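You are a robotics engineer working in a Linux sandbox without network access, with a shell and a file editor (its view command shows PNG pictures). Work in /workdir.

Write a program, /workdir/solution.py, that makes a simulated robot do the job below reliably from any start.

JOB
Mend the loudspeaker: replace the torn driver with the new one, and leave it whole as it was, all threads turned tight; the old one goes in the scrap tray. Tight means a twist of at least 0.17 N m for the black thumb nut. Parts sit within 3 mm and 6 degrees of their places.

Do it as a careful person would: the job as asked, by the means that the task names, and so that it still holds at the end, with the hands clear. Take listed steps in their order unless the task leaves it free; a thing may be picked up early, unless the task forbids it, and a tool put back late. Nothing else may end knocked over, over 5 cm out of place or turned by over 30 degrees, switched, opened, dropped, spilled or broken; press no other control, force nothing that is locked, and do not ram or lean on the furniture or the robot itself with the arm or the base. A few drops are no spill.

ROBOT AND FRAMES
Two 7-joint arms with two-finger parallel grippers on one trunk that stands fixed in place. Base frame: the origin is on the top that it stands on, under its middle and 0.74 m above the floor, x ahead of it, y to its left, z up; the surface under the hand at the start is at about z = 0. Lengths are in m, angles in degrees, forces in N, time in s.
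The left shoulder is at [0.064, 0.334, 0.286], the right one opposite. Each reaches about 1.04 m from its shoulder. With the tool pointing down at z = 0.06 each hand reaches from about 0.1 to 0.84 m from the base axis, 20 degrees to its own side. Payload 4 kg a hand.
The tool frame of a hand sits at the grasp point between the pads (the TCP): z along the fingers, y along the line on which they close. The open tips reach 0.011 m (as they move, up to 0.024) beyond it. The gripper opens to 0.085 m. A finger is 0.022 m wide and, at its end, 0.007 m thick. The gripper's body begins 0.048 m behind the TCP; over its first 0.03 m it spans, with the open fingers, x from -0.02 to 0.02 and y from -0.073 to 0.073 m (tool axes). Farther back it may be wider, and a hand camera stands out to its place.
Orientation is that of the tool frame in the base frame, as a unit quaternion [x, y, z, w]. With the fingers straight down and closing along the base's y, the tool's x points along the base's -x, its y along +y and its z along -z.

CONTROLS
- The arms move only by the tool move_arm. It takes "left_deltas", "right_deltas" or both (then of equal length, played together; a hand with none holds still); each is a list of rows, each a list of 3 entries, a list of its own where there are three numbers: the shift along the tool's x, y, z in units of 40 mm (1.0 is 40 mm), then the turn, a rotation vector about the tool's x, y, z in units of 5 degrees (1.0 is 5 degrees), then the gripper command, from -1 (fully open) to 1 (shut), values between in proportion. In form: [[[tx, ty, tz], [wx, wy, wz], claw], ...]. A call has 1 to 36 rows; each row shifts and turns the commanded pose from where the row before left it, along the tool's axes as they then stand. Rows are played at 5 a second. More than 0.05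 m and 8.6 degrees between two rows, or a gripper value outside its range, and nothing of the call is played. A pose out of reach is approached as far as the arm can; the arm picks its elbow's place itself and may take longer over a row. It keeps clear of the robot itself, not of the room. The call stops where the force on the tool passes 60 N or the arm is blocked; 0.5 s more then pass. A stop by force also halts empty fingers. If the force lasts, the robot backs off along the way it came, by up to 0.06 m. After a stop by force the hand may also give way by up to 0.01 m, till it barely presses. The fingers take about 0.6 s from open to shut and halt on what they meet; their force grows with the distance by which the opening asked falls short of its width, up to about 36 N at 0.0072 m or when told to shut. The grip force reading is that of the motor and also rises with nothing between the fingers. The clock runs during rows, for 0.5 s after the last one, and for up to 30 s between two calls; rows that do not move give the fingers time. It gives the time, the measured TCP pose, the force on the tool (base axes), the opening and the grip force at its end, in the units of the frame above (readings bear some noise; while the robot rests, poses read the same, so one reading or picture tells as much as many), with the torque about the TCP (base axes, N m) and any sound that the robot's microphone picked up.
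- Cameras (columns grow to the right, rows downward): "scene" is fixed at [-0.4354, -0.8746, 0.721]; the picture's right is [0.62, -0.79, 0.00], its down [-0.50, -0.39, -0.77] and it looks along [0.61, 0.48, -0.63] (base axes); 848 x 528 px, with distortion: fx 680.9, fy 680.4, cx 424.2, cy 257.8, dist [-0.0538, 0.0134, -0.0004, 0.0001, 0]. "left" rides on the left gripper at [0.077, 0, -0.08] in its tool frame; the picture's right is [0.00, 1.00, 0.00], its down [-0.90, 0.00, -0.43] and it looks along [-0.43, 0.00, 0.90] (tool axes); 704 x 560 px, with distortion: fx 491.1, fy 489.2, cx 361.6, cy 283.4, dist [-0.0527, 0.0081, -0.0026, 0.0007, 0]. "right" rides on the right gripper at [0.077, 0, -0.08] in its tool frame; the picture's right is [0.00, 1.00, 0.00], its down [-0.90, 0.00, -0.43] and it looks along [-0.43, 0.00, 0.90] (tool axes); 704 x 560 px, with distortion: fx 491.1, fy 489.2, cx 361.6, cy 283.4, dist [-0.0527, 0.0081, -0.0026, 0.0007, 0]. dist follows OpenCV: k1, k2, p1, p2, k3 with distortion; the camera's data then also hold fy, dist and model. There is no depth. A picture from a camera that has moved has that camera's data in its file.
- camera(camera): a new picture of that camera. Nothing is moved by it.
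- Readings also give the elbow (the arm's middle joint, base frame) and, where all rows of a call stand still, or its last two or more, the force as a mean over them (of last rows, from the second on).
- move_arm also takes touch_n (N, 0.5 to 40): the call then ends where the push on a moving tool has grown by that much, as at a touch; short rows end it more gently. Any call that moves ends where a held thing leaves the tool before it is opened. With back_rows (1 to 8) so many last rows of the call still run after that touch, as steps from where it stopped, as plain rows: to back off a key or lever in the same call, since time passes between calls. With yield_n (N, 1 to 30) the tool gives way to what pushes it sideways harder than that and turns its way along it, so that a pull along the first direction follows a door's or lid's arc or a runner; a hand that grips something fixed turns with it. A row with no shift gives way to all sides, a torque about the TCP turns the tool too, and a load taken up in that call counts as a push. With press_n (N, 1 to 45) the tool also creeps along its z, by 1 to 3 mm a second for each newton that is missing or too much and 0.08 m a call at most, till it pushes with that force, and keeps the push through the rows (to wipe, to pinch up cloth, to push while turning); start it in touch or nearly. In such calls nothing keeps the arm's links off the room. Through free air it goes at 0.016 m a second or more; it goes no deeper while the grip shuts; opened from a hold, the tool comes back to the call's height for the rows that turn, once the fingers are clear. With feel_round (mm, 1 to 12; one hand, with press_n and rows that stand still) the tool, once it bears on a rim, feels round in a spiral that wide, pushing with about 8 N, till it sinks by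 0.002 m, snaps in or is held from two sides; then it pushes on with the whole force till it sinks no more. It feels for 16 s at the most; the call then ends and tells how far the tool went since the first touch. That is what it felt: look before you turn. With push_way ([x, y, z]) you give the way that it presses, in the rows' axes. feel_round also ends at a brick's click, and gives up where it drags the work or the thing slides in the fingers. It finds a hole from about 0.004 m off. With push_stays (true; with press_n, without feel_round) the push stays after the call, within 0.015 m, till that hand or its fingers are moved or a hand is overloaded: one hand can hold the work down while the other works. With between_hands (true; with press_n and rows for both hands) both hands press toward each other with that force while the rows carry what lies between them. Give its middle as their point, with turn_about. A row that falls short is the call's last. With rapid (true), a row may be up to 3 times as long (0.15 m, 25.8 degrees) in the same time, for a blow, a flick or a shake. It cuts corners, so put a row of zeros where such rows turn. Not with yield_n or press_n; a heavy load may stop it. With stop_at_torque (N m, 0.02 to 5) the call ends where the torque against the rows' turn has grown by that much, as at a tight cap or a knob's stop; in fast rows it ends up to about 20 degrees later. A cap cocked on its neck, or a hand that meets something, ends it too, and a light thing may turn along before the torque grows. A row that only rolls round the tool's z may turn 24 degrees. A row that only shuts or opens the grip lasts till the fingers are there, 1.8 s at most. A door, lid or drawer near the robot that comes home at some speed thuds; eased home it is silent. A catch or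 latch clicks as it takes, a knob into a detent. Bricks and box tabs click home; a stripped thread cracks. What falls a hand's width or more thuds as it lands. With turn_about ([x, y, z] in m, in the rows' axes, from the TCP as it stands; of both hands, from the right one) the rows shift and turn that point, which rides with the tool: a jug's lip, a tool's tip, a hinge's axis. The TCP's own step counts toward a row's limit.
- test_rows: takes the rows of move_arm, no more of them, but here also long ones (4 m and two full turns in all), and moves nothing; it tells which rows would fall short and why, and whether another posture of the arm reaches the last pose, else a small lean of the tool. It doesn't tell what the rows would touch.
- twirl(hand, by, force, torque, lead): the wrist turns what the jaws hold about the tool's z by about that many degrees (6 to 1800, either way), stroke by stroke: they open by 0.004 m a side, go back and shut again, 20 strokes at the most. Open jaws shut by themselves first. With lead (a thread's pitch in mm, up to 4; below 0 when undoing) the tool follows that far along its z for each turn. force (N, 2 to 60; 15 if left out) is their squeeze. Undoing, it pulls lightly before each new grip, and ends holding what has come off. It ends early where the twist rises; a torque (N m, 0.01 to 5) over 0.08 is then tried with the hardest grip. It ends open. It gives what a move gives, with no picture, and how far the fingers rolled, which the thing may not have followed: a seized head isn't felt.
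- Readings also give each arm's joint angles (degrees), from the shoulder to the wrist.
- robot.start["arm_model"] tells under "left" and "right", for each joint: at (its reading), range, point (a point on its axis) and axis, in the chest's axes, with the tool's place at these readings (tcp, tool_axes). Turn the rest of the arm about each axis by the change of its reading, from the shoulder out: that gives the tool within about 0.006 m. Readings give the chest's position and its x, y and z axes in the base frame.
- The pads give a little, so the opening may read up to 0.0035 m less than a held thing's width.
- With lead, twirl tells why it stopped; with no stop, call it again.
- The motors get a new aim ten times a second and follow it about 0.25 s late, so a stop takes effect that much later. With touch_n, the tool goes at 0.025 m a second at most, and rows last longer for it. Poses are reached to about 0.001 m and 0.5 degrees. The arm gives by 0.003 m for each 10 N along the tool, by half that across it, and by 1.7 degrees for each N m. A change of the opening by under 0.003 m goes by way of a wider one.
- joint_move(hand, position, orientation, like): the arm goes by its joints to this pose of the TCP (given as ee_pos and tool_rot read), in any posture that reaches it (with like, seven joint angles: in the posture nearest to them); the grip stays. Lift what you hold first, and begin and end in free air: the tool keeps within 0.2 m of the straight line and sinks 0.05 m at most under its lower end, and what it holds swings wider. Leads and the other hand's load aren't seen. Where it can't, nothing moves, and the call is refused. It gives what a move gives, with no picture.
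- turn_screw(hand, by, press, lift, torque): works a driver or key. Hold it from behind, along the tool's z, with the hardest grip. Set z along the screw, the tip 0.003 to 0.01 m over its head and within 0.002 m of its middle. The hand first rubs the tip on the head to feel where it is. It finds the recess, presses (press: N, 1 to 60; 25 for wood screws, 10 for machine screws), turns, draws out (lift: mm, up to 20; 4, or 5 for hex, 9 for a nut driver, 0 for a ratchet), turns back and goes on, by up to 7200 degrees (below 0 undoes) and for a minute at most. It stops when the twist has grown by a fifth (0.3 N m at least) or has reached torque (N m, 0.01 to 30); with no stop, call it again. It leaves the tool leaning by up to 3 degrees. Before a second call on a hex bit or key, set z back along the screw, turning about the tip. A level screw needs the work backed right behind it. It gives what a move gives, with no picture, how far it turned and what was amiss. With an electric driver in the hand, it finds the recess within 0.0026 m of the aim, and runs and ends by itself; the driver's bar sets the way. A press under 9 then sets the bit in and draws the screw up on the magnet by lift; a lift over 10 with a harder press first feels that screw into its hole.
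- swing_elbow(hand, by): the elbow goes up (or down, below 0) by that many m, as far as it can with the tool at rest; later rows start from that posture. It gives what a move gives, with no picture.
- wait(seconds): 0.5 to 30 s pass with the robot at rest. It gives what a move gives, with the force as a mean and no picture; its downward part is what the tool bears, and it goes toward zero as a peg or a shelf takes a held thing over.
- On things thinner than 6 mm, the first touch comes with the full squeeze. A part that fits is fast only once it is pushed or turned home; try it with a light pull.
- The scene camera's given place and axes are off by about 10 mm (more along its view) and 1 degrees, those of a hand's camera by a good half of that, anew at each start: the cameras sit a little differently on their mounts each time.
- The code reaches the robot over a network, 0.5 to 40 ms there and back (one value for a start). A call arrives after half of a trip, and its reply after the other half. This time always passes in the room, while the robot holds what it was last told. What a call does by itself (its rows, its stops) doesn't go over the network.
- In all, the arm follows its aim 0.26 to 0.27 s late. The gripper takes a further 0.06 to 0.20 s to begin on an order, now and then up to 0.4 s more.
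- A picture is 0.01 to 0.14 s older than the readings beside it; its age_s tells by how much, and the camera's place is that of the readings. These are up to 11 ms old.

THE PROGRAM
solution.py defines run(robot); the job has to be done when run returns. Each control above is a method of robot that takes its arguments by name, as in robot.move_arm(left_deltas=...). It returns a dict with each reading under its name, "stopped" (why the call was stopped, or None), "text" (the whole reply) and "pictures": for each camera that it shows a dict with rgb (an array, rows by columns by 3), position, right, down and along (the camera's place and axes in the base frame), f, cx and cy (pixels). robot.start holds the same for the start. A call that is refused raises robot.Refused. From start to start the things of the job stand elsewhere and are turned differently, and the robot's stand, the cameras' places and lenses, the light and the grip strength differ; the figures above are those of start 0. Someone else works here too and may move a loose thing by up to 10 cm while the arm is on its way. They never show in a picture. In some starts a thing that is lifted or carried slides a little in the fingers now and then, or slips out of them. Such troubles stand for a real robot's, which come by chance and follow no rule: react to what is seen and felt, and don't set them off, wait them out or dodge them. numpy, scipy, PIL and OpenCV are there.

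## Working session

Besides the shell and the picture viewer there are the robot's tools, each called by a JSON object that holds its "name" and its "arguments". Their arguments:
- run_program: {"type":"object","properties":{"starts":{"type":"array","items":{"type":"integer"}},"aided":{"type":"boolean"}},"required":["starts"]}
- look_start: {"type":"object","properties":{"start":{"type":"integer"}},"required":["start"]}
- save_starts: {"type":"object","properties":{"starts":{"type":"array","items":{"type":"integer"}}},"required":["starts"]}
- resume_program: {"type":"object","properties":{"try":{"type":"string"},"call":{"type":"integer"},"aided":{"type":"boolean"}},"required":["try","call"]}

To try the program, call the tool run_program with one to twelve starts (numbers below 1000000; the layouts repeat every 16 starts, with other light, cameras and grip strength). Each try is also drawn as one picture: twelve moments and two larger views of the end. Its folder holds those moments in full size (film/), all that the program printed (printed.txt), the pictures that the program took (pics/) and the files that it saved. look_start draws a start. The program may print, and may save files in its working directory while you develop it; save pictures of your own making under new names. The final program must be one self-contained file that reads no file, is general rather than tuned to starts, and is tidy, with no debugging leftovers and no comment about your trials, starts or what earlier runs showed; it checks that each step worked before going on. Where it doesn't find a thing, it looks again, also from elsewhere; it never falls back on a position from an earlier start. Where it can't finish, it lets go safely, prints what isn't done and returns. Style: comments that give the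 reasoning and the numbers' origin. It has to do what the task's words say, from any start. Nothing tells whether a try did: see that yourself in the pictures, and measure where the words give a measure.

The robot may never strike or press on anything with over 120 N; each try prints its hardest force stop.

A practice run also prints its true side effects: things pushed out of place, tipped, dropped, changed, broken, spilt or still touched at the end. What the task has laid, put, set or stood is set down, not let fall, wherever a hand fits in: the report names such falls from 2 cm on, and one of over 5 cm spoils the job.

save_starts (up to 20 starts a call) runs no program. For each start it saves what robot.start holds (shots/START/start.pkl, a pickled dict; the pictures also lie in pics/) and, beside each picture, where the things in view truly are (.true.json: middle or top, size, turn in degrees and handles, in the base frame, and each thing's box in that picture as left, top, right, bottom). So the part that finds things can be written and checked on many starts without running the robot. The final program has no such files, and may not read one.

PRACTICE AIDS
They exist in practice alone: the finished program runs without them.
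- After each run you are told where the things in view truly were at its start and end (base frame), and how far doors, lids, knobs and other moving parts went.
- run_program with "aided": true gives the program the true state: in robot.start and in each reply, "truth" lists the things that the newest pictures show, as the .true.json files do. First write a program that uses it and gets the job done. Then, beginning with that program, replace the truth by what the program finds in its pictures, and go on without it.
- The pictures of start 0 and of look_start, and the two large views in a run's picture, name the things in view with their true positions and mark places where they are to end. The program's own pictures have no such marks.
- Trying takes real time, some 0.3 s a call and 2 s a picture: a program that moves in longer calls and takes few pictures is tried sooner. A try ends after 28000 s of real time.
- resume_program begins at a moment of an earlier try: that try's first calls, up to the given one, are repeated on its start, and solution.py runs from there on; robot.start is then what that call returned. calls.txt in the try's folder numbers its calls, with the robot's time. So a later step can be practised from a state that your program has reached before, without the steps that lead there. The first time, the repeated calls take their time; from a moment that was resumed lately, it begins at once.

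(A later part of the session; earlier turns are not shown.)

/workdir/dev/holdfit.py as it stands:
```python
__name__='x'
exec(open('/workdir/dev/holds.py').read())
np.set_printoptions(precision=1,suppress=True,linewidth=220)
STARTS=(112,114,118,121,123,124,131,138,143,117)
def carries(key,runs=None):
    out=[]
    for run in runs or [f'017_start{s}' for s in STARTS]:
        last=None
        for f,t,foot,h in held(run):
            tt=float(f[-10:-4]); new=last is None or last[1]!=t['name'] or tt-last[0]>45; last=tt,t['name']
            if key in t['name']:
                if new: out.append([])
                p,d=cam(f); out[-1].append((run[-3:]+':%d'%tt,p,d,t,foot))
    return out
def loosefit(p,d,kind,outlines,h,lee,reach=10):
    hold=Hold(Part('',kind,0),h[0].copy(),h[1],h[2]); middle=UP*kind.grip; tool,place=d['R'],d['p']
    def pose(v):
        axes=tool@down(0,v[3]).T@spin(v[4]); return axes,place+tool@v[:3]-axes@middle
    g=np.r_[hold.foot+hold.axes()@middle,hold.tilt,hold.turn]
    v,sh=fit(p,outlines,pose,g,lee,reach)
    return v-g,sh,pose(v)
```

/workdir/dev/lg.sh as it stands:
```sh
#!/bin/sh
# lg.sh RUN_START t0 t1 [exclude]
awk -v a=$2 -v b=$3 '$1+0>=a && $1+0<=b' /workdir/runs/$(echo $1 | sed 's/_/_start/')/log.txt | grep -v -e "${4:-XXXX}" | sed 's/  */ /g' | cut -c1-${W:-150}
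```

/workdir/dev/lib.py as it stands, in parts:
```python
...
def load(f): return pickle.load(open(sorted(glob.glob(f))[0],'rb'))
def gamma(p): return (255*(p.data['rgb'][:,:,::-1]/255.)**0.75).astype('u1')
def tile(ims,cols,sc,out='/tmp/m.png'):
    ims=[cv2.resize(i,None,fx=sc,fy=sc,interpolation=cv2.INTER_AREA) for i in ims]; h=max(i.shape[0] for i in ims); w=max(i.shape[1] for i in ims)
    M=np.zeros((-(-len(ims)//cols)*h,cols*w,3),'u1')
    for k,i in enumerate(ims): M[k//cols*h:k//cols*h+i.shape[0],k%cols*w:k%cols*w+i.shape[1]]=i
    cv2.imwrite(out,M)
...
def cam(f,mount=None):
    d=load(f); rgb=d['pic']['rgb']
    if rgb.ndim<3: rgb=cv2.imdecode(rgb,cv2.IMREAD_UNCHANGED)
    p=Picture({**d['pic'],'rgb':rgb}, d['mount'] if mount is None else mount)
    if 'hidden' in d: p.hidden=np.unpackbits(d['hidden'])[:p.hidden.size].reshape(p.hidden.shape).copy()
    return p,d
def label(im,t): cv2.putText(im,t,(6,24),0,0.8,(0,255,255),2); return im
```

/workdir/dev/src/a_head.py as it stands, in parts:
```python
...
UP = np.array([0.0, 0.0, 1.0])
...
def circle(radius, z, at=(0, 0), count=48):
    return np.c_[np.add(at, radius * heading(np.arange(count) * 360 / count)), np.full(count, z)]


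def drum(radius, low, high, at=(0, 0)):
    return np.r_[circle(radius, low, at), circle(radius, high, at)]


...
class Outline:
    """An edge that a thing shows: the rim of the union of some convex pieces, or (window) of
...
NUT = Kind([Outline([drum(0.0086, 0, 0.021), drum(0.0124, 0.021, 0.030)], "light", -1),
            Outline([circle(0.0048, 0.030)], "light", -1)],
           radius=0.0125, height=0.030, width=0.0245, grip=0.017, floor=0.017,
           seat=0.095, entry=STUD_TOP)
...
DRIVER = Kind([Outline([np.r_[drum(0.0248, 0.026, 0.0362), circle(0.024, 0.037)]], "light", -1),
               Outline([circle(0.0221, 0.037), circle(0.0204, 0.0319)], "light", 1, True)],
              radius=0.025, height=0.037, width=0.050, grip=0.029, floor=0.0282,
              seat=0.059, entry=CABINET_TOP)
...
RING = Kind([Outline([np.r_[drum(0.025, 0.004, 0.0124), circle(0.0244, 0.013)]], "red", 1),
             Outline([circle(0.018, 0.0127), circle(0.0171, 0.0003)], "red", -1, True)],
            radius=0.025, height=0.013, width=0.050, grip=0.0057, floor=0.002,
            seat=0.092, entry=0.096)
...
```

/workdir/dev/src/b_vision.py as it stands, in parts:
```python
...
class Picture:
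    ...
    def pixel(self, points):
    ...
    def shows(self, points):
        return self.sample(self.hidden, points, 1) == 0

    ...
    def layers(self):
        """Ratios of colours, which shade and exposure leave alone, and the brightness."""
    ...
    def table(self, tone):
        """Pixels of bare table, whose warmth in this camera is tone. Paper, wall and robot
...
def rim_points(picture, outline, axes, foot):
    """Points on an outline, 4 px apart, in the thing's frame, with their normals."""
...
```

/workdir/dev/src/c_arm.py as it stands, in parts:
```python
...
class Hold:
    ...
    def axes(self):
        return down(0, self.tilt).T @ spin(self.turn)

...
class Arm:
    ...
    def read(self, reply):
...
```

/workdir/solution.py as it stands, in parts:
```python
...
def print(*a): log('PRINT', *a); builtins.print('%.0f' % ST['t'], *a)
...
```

```bash
cd /workdir; cat > /tmp/a.py <<'E'
exec(open('/workdir/dev/holdfit.py').read())
np.set_printoptions(precision=2)
C=[c[0] for c in carries('nut')]
true=np.array([(foot-d['hold'][0])*1000 for n,p,d,t,foot in C]); print('true',true.mean(0))
for rs,ch,rh,lo in [(8.6,0,12.4,21),(8.5,0.4,12.3,21),(8.5,0.7,12.3,21),(8.5,0.4,12.2,21),(8.4,0.4,12.2,21),(8.5,0.7,12.2,20),(8.5,0.7,12.2,19),(8.5,0.7,12.2,18)]:
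    o=Outline([np.r_[drum(rs/1e3,ch/1e3,0.021),circle((rs-ch)/1e3,0)], drum(rh/1e3,lo/1e3,0.030)],'light',-1)
    R=[loosefit(p,d,NUT,[o],d['hold'],(0.003,0.0005,0.003,0.7,1e-6)) for n,p,d,t,foot in C]
    E=np.array([r[0][:3]*1000 for r in R])-true; S=np.array([r[1][0] for r in R])
    print(rs,ch,rh,lo,E.mean(0),E.std(0),'share',S.mean().round(3),np.sort(S)[:4], 'tilt',np.mean([r[0][3] for r in R]).round(2))
for key,kind in (('ring',RING),('driver',DRIVER)):
  for c in carries(key):
    print(c[0][0],end=' ')
    for n,p,d,t,foot in c[:3]:
        dv,sh,_=loosefit(p,d,kind,kind.outlines,c[0][2]['hold'],(0.003,0.0005,0.003,2,1e-6))
        print('|',np.round(dv[[0,2]]*1000,1),'%.1f'%dv[3],sh,'T',np.round((foot-c[0][2]['hold'][0])[[0,2]]*1000,1),end=' ')
    print()
E
python3 /tmp/a.py | sed 's/  */ /g'
```

```text
true [ 0.04 -0.12 -0.3 ]
8.6 0 12.4 21 [-0.61 -0.02 0.82] [0.59 0.6 0.39] share 0.946 [0.74 0.77 0.82 0.84] tilt 0.27
8.5 0.4 12.3 21 [ 0.13 -0.01 0. ] [0.58 0.59 0.38] share 0.945 [0.79 0.82 0.82 0.84] tilt 0.08
8.5 0.7 12.3 21 [ 0.38 -0.01 -0.23] [0.58 0.59 0.38] share 0.955 [0.79 0.8 0.82 0.84] tilt -0.12
8.5 0.4 12.2 21 [ 0.4 -0.01 -0.38] [0.59 0.59 0.36] share 0.952 [0.78 0.78 0.82 0.84] tilt 0.23
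8.4 0.4 12.2 21 [ 0.55 -0.01 -0.52] [0.59 0.59 0.38] share 0.923 [0.77 0.78 0.82 0.84] tilt 0.12
8.5 0.7 12.2 20 [ 0.24 -0. -0.21] [0.58 0.59 0.39] share 0.938 [0.77 0.8 0.81 0.82] tilt -0.54
8.5 0.7 12.2 19 [ 0.36 0.01 -0.32] [0.65 0.59 0.41] share 0.845 [0.67 0.68 0.68 0.72] tilt -0.33
8.5 0.7 12.2 18 [ 0.54 -0. -0.5 ] [0.64 0.59 0.37] share 0.819 [0.58 0.65 0.67 0.69] tilt -0.08
112:796 | [-1. 1.2] 1.4 [0.96 0.94] T [-0.5 0.1] | [-1.4 1.8] 2.1 [0.88 0.95] T [ 0.8 -0.1] 
112:912 | [-1.1 1.5] 2.4 [0.85 0.95] T [ 0.4 -0.2] | [-0.7 1.1] 1.9 [0.84 0.91] T [-0.4 0.6] | [ 0.6 -0.6] -0.3 [0.99 0.87] T [-0.1 0.4] 
114:908 | [-1.5 1.1] 1.1 [0.92 0.84] T [-1. 0.4] | [-1.3 0.9] 1.0 [1. 0.96] T [0.1 0.6] 
114:1035 | [-0.4 0.9] 1.1 [1. 0.92] T [ 0.9 -0.1] | [-1. -1.9] 1.1 [0.94 0.78] T [ 0. -3.3] | [ 0.4 -3.1] -1.1 [0.98 0.96] T [-0. -2.1] 
118:889 | [-0.3 1.2] 0.2 [0.92 0.87] T [0.2 0.2] | [-1. 1.1] 1.5 [0.98 0.86] T [-0. 0.7] 
118:994 | [-0.9 1.2] 1.4 [1. 0.85] T [0.4 0.3] | [-1. 1.5] 1.5 [0.93 0.82] T [0.4 0.6] | [0.3 0.1] -1.7 [1. 0.99] T [ 0.6 -0. ] 
121:995 | [-0.8 0.6] 1.9 [0.8 0.94] T [0.2 0.3] | [-0.9 0.8] 2.0 [0.96 0.94] T [-0.3 0.3] 
121:1124 | [-1.5 2. ] 1.6 [0.76 0.96] T [ 1.1 -0.2] | [-1.5 2.1] 2.2 [0.75 0.96] T [-0.5 0.4] | [ 0.1 -0. ] -0.3 [0.93 0.34] T [0. 0.6] 
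124:892 | [-1.1 1. ] 0.3 [0.93 0.91] T [0.5 0.6] | [-1. 0.9] 0.9 [1. 0.97] T [0.4 0.8] 
124:1000 | [-0.8 1.1] 1.0 [1. 0.93] T [0.2 0.4] | [-1. 1.3] 1.0 [0.92 0.93] T [0.7 0.4] | [0.4 0.1] -1.3 [1. 1.] T [0.7 0.2] 
131:864 | [-1.6 1.7] 0.2 [0.97 0.2 ] T [-1.5 0.5] | [-2.4 2.7] 2.1 [0.84 0.8 ] T [-0.2 0.1] 
131:993 | [-2.3 2.6] 2.1 [0.73 0.8 ] T [-0. 0.3] | [-1.4 1.5] -0.1 [0.96 0.33] T [-1.3 0.8] | [-0.3 0.3] -1.1 [0.92 0.71] T [-0.4 1. ] 
138:933 | [-0.5 0.7] 1.4 [0.87 0.91] T [ 0.1 -0. ] | [-0.7 0.9] 1.4 [1. 0.9] T [0.2 0.6] 
138:1039 | [-1.7 1.7] 0.9 [0.98 0.78] T [-0.8 0.4] | [-1.4 1.5] 1.2 [0.79 0.99] T [-0.8 0.8] | [-0.9 0.9] 0.6 [0.76 1. ] T [-0.8 0.8] 
143:890 | [-0.1 0.5] 0.6 [0.97 0.7 ] T [ 0.5 -0.4] | [-0.8 1.6] 2.5 [0.92 0.92] T [0.9 0.3] 
143:1013 | [-1.8 2. ] 1.2 [0.99 0.93] T [ 0.8 -0.3] | [-1.8 2.1] 1.7 [0.76 0.96] T [0.4 0.6] | [-1.4 1.6] 0.9 [0.77 0.93] T [-0.2 0.7] 
117:838 | [-0.9 1.2] 1.4 [0.91 0.94] T [1.2 0.5] | [-1. 1.2] 1.7 [0.99 0.91] T [-1.1 0.2] 
112:835 | [ 0.4 -0.1] 0.4 [0.97 0.98] T [-0.5 0.2] | [ 0.3 -0. ] 0.5 [1. 0.98] T [0.1 0.8] 
112:862 | [-0.4 0.3] 0.8 [0.57 1. ] T [0.3 0.6] | [-0.1 -0.1] 0.7 [0.61 1. ] T [-0.9 0.3] | [-0.4 0.4] 0.8 [0.67 0.99] T [-0.9 1.3] 
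114:948 | [-0.4 -0.6] -0.9 [0.94 1. ] T [-0.4 0.2] | [-0.4 -0.6] -0.9 [0.99 1. ] T [ 0.6 -0. ] 
114:985 | [ 0.1 -0.4] 0.1 [1. 1.] T [ 0.5 -0.5] | [ 0.1 -0.4] 0.2 [1. 1.] T [0.7 0.1] | [ 0.1 -0.5] 0.2 [1. 1.] T [0.3 0.3] 
118:928 | [-0.2 -0.3] -0.1 [0.87 1. ] T [-0.4 0.3] | [-0.1 -0.4] -0.4 [1. 1.] T [-0.2 -0.1] 
118:957 | [ 0.2 -0.1] 0.3 [1. 1.] T [0.1 0.1] | [ 0.2 -0.1] 0.3 [1. 1.] T [0.6 0.4] | [ 0.2 -0.2] 0.3 [0.98 1. ] T [0.4 0. ] 
121:1044 | [ 0.1 -0.6] -0.5 [0.99 1. ] T [ 0.8 -0.1] | [ 0.1 -0.7] -0.6 [0.97 1. ] T [-0.2 -0.2] 
121:1080 | [-0.7 0.4] 1.0 [1. 1.] T [-1.5 -0.1] | [-0.7 0.3] 1.1 [1. 1.] T [-0.9 -0.1] | [-0.7 0.4] 1.0 [1. 1.] T [-0.6 0.5] 
124:927 | [-0. -0.4] -0.5 [0.95 1. ] T [0.5 0.1] | [-0. -0.5] -0.6 [0.98 1. ] T [-0.2 -0.5] 
124:959 | [-0.1 0.2] 0.7 [0.67 0.97] T [0.7 0.4] | [-0.2 0.3] 0.7 [0.67 1. ] T [ 0.1 -0.1] | [-0. 0.1] 0.7 [0.73 1. ] T [-0.1 0.4] 
131:912 | [ 0.3 -0.3] -0.2 [0.99 1. ] T [0.8 0.6] | [ 0.2 -0.3] -0.3 [0.89 1. ] T [-0. -0.2] 
131:945 | [ 0.2 -0.3] -0.1 [1. 1.] T [0.3 0.4] | [ 0.2 -0.3] -0.1 [1. 1.] T [0.5 0.7] | [ 0.2 -0.4] -0.4 [0.99 1. ] T [0.6 0.3] 
138:977 | [-0. -0.4] 0.5 [0.98 1. ] T [-1.1 -0.3] | [-0.1 -0.3] 0.6 [0.98 1. ] T [-0.7 -0.1] 
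138:1006 | [0.1 0. ] 0.6 [0.99 1. ] T [-1.2 0.1] | [ 0.1 -0. ] 0.6 [1. 1.] T [-0. 0.4] | [ 0.1 -0. ] 0.6 [1. 1.] T [-0.5 0.7] 
143:927 | [ 0.3 -0.9] -0.7 [0.89 1. ] T [-0.3 -0. ] | [ 0.3 -1. ] -0.8 [0.87 1. ] T [-0.1 -0.2] 
143:964 | [-0.7 0.8] 0.5 [0.98 1. ] T [ 0.3 -0. ] | [-0.7 0.9] 0.5 [0.99 1. ] T [-0.4 0.2] | [-0.6 0.8] 0.5 [1. 1.] T [-0.4 0.4] 
117:892 | [ 0.1 -0.5] -0.3 [0.91 1. ] T [1.4 0. ] | [ 0.1 -0.5] -0.2 [0.98 1. ] T [1. 0.5] 
```

```bash
cd /workdir; cat > /tmp/a.py <<'E'
exec(open('/workdir/dev/holdfit.py').read())
C=carries('ring'); ims=[]
for i,j in ((1,0),(1,2),(7,0),(7,2),(11,0),(11,1)):
    n,p,d,t,foot=C[i][j]
    dv,sh,(axes,ft)=loosefit(p,d,RING,RING.outlines,C[i][0][2]['hold'],(0.003,0.0005,0.003,2,1e-6))
    im=cv2.resize(gamma(p),None,fx=2,fy=2,interpolation=cv2.INTER_CUBIC)
    for o in RING.outlines:
        P=rim_points(p,o,axes,ft)[0]@axes.T+ft
        for u,v in zip(p.pixel(P),p.shows(P)):
            if v: cv2.circle(im,tuple(np.rint(u*2+0.5).astype(int).tolist()),1,(0,255,0),-1)
    c=(p.pixel(ft+UP*0.007)*2).astype(int)
    ims.append(label(im[c[1]-230:c[1]+230,c[0]-250:c[0]+250].copy(),n))
tile(ims,3,1.0)
E
python3 /tmp/a.py
```

```text
(no output)
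```

View /tmp/m.png

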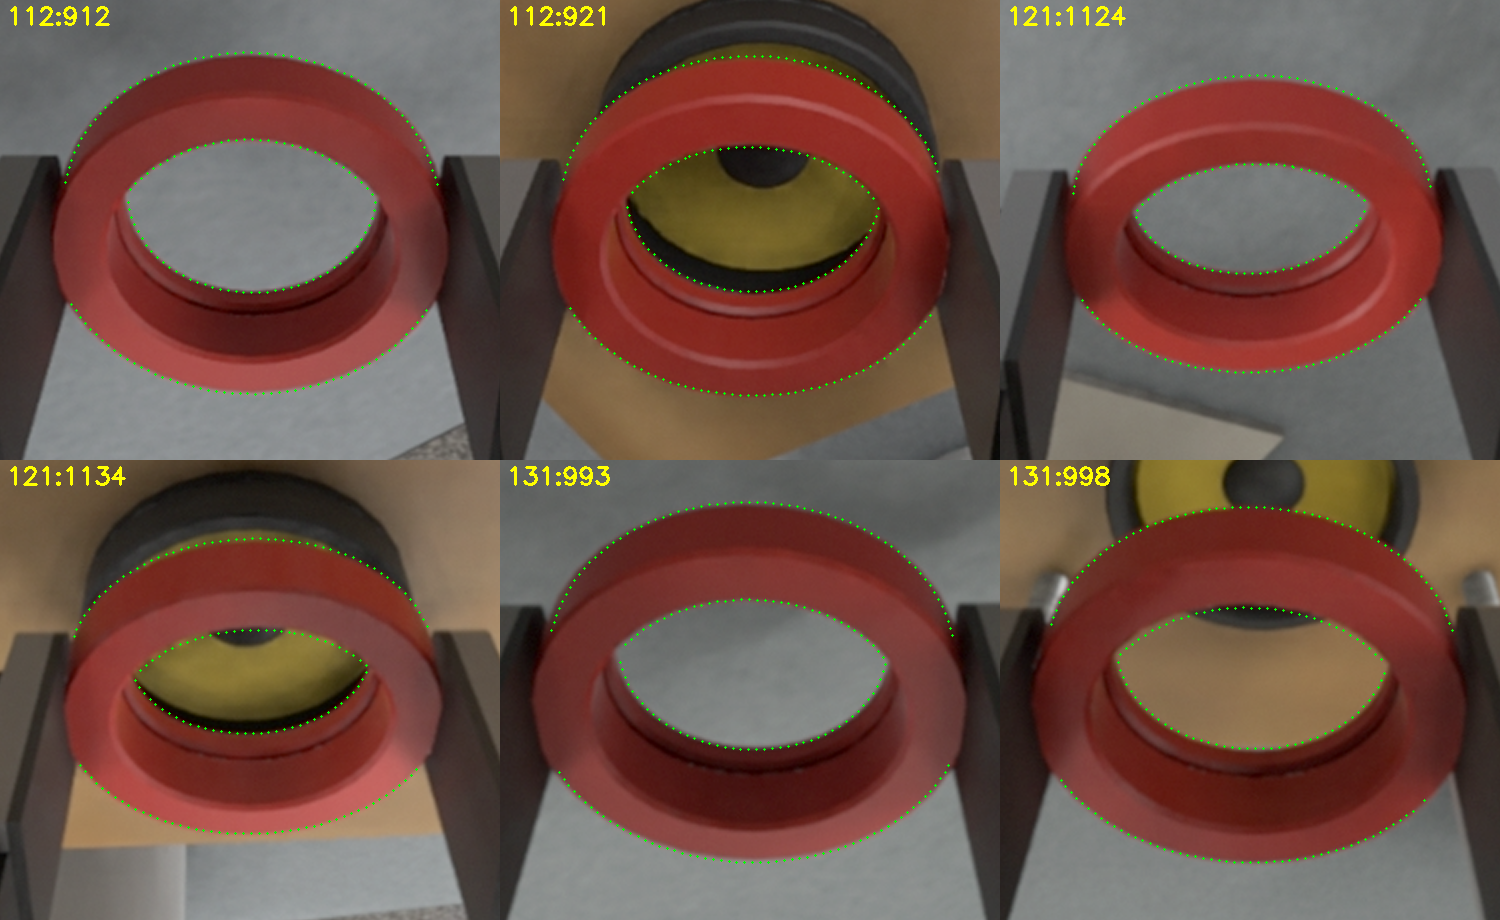

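```bash
cd /workdir; cat > /tmp/a.py <<'E'
exec(open('/workdir/dev/holdfit.py').read())
np.set_printoptions(precision=2)
C=[c for c in carries('ring') if not c[0][0].startswith('114:103')]
A=[(x,c[0][2]['hold'],j) for c in C for j,x in enumerate(c[:3])]
true=np.array([(x[4]-h[0])*1000 for x,h,j in A]); print('true',true.mean(0))
for x,h,j in A:
    p=x[1]; r,g,b=cv2.split(cv2.GaussianBlur(p.data['rgb'].astype(np.float32),(0,0),0.8)); grey=(r+g+b)/3
    n=cv2.GaussianBlur(grey,(0,0),8)+10
    p.layers['l13']=(r-1.3*g)/n; p.layers['l1']=(r-g)/n; p.layers['l13c']=(r-1.3*g)/np.float32(np.median(grey)+10)
over=np.array([j==2 for x,h,j in A])
for layer in ('red','l1','l13','l13c'):
  for ro,lo,ri,rb in ((25,4,18,17.1),(24.9,4.3,18,17.1)):
    O=[Outline([np.r_[drum(ro/1e3,lo/1e3,0.0124),circle(ro/1e3-0.0006,0.013)]],layer,1),Outline([circle(ri/1e3,0.0127),circle(rb/1e3,0.0003)],layer,-1,True)]
    R=[loosefit(x[1],x[2],RING,O,h,(0.003,0.0005,0.003,2,1e-6)) for x,h,j in A]
    E=np.array([np.r_[r[0][[0,2]]*1000,r[0][3]] for r in R]); S=np.array([r[1] for r in R])
    print(layer,ro,lo,E[~over].mean(0),E[~over].std(0),'over',E[over].mean(0),E[over].std(0),'share',S.mean(0),S.min(0))
E
python3 /tmp/a.py | sed 's/  */ /g'
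```

```text
true [ 0.02 -0.24 0.36]
red 25 4 [-1.16 1.38 1.37] [0.51 0.52 0.65] over [-0.19 0.33 -0.45] [0.68 0.67 0.91] share [0.91 0.86] [0.73 0.2 ]
red 24.9 4.3 [-0.69 0.82 1.11] [0.46 0.48 0.62] over [ 0.29 -0.26 -0.73] [0.72 0.72 0.97] share [0.95 0.89] [0.78 0.28]
l1 25 4 [-1.09 1.3 1.38] [0.47 0.48 0.41] over [-0.65 0.84 0.42] [0.26 0.17 0.29] share [0.95 0.96] [0.74 0.65]
l1 24.9 4.3 [-0.61 0.71 1.1 ] [0.41 0.41 0.39] over [-0.18 0.27 0.23] [0.26 0.21 0.32] share [0.98 0.98] [0.84 0.64]
l13 25 4 [-1.01 1.2 1.23] [0.44 0.43 0.41] over [-0.67 0.86 0.41] [0.33 0.22 0.39] share [0.95 0.98] [0.79 0.71]
l13 24.9 4.3 [-0.54 0.62 0.97] [0.41 0.39 0.4 ] over [-0.19 0.28 0.19] [0.3 0.22 0.43] share [0.99 1. ] [0.9 0.93]
l13c 25 4 [-0.9 1.05 1.07] [0.4 0.38 0.39] over [-0.7 0.88 0.53] [0.31 0.18 0.37] share [0.97 0.97] [0.81 0.53]
l13c 24.9 4.3 [-0.45 0.51 0.85] [0.38 0.35 0.34] over [-0.24 0.32 0.33] [0.29 0.19 0.42] share [1. 1.] [0.95 0.96]
```

```bash
cd /workdir; python3 - <<'E'
s=open('/tmp/a.py').read()
s=s[:s.index("for layer in (")]+'''
layer='l13'
for ro,lo,ri,rb in ((24.8,4.3,18,17.1),(24.85,4.3,18.1,17.0),(24.85,4.5,18.1,17.1),(24.8,4.4,18.1,17.0),(24.85,4.4,17.9,16.9),(24.85,4.4,18.0,17.3)):
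    O=[Outline([np.r_[drum(ro/1e3,lo/1e3,0.0124),circle(ro/1e3-0.0006,0.013)]],layer,1),Outline([circle(ri/1e3,0.0127),circle(rb/1e3,0.0003)],layer,-1,True)]
    R=[loosefit(x[1],x[2],RING,O,h,(0.003,0.0005,0.003,2,1e-6)) for x,h,j in A]
    E=np.array([np.r_[r[0][[0,2]]*1000,r[0][3]] for r in R]); S=np.array([r[1] for r in R])
    print(ro,lo,ri,rb,E[~over].mean(0),E[~over].std(0),'over',E[over].mean(0),E[over].std(0),'share',S.mean(0),S.min(0))
'''
open('/tmp/a.py','w').write(s)
E
python3 /tmp/a.py | sed 's/  */ /g'
```

```text
true [ 0.02 -0.24 0.36]
24.8 4.3 18 17.1 [-0.22 0.2 0.77] [0.41 0.39 0.44] over [ 0.12 -0.13 0.03] [0.32 0.24 0.5 ] share [0.99 1. ] [0.91 0.98]
24.85 4.3 18.1 17.0 [-0.36 0.34 0.72] [0.41 0.39 0.47] over [-0.04 0.02 0.03] [0.32 0.25 0.48] share [1. 0.99] [0.97 0.72]
24.85 4.5 18.1 17.1 [-0.22 0.19 0.56] [0.37 0.36 0.42] over [ 0.13 -0.15 -0.12] [0.27 0.24 0.5 ] share [1. 1.] [0.97 0.91]
24.8 4.4 18.1 17.0 [-0.13 0.05 0.57] [0.39 0.37 0.46] over [ 0.19 -0.26 -0.07] [0.29 0.24 0.5 ] share [1. 0.99] [0.97 0.7 ]
24.85 4.4 17.9 16.9 [-0.44 0.52 1.32] [0.41 0.38 0.42] over [-0.08 0.15 0.53] [0.31 0.22 0.37] share [0.99 0.96] [0.9 0.54]
24.85 4.4 18.0 17.3 [-0.25 0.31 0.56] [0.39 0.35 0.47] over [ 0.15 -0.1 -0.16] [0.27 0.21 0.56] share [1. 0.99] [0.95 0.96]
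```

```bash
cd /workdir; cat > /tmp/a.py <<'E'
exec(open('/workdir/dev/lib.py').read())
ims=[]
for f in ('017_start138/cam_1651','017_start118/cam_1171'):
    p,d=cam('/workdir/runs/'+f+'*'); im=gamma(p); ims.append(im.copy())
    t=p.table(d['tone']); im[t]=im[t]*0.6+np.array([0,100,0]); im[p.hidden>0]//=3
    for s in ((0.4997,0.006),(0.3,0.04),(0.0504,0.0005),(0.1827,-0.122)):
        cv2.circle(im,tuple(p.pixel(np.r_[s,0.02]).astype(int).tolist()),12,(0,0,255),2)
    ims.append(im)
    print([(t['name'],t.get('centre'),t.get('yaw')) for t in d['truth'] if 'leaf' in t['name']])
tile(ims,2,0.8)
E
python3 /tmp/a.py
```

```text
[('loudspeaker leaflet', [0.499, -0.185, 0.133], -46.0)]
[('loudspeaker leaflet', [0.341, -0.016, 0.133], -44.0)]
```

View /tmp/m.png

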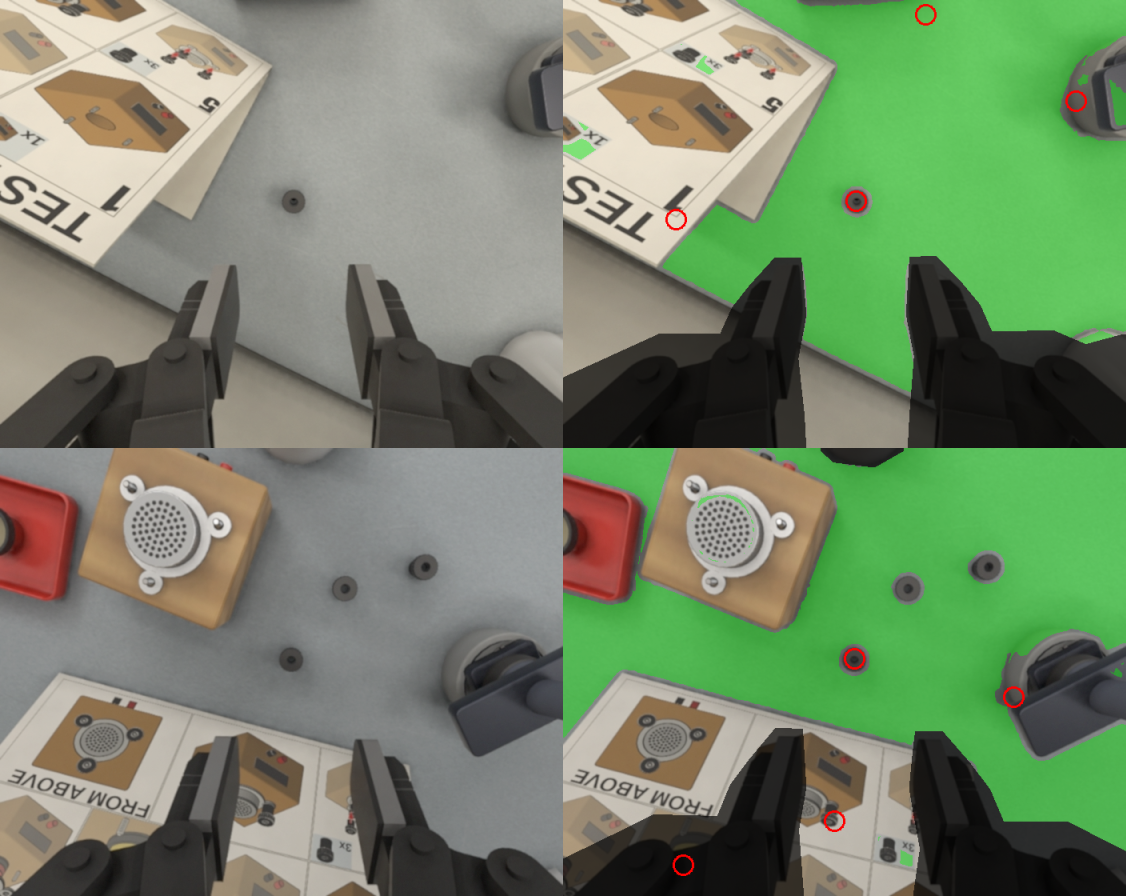

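```bash
cd /workdir; grep -n -e FORCE -e STOP -e PRINT -e SOUND runs/017_start121/log.txt | sed 's/  */ /g' | cut -c1-200 | head -20; cat > /tmp/a.py <<'E'
import glob,pickle
last=None
for f in sorted(glob.glob('/workdir/runs/017_start121/cam_*.pkl')):
    d=pickle.load(open(f,'rb'))
    for t in d['truth']:
        if t['name']=='loudspeaker leaflet' and 'centre' in t and (t['centre'],t['yaw'])!=last: last=(t['centre'],t['yaw']); print(f[-10:],last,d['p'].round(3))
E
python3 /tmp/a.py
```

```text
84: 665.1 STOP stopped in row 12 (left hand): the held thing left the tool; the commanded pose is now the measured one [0.2197, -0.0799, 0.071] [-0.6, 0.2, 0.3] 0.0
85: 665.1 PRINT Trying to take off nut 2: it left the fingers
559:2311.7 PRINT Trying to screw on nut 3: nut 3 is not to be seen
714:2602.7 STOP stopped in row 1 (left hand): the arm was blocked (upper arm on something outside); the commanded pose is now the measured one [0.0581, 0.0924, 0.4181] [0.1, 0.2, 1.1] 0.0363
717:2604.0 PRINT Trying to screw on nut 3: stopped in row 1 (left hand): the arm was blocked (upper arm on something outside); the commanded pose is now the measured one
720:2607.1 STOP stopped in row 5 (left hand): the arm was blocked (upper arm on something outside); the commanded pose is now the measured one [0.0586, 0.09, 0.4202] [-0.4, -0.5, 0.1] 0.0363
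723:2608.4 PRINT Trying to screw on nut 3: stopped in row 5 (left hand): the arm was blocked (upper arm on something outside); the commanded pose is now the measured one
725:2610.0 STOP stopped in row 5 (left hand): the arm was blocked (upper arm on something outside); the commanded pose is now the measured one [0.0588, 0.0904, 0.4188] [0.3, 1.1, -0.1] 0.0363
728:2611.3 PRINT Trying to screw on nut 3: stopped in row 5 (left hand): the arm was blocked (upper arm on something outside); the commanded pose is now the measured one
729:2611.3 PRINT Not done: screw on nut 3
0005.7.pkl ([0.509, -0.19, 0.133], -46.0) [ 0.255 -0.316  0.341]
2010.9.pkl ([0.523, -0.154, 0.133], -55.0) [0.325 0.167 0.183]
2064.2.pkl ([0.527, -0.149, 0.133], -56.0) [0.397 0.015 0.203]
2094.7.pkl ([0.533, -0.141, 0.133], -59.0) [0.421 0.072 0.201]
2359.0.pkl ([0.536, -0.14, 0.133], -60.0) [0.421 0.013 0.203]
2372.1.pkl ([0.537, -0.14, 0.133], -60.0) [0.399 0.008 0.196]
```

```bash
cd /workdir; W=150 sh dev/lg.sh 017_121 2570 2605 likely | tail -8; W=150 sh dev/lg.sh 017_121 1990 2011 likely | tail -4; ls runs/017_start121/film | tail -3
```

```text
2599.3 replan: no way is clear
2599.3 replan: no way is clear
2599.3 test: left hand would fall short: row 17 (row 17: the arm would meet the robot's body; short by 0.017 m and 2.0 degrees; no clear posture reach
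2599.3 replan: the robot would fall short
2602.7 STOP stopped in row 1 (left hand): the arm was blocked (upper arm on something outside); the commanded pose is now the measured one [0.0581, 0.
2602.7 text ['the left upper arm leant on something, up to 61 N', 'hardest press of base, trunk or arm so far: 60 N', 'stops so far: 1']
2604.0 text ['the left upper arm leant on something, up to 26 N', 'hardest press of base, trunk or arm so far: 60 N', 'stops so far: 1']
2604.0 PRINT Trying to screw on nut 3: stopped in row 1 (left hand): the arm was blocked (upper arm on something outside); the commanded pose is now t
1993.1 drive left (282.0 -126.8 340.4 y-165.0 t12.0) top 0.34 q [61. 30. 7.] elb 0.01
2000.9 drive left (328.5 -310.5 126.3 y-75.0 t0.0) top 0.34 q [73. 65. 27.] elb 0.03
2010.9 swing left [ 100. 15. 42. 133. 39. 42. -120.]
2010.9 drive left (324.8 168.9 184.1 y30.0 t35.0) top 0.20 q [100. 15. 42.] elb 0.06
09_1736s.png
10_2138s.png
11_2613s.png
```

```bash
cd /workdir; cat > /tmp/a.py <<'E'
exec(open('/workdir/dev/lib.py').read())
fs=sorted(glob.glob('/workdir/runs/017_start121/film/*'))
tile([cv2.imread(fs[-1]),cv2.imread(sorted(glob.glob('/workdir/runs/017_start121/pics/*scene.png'))[0])],2,0.9)
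E
python3 /tmp/a.py
```

```text
(no output)
```

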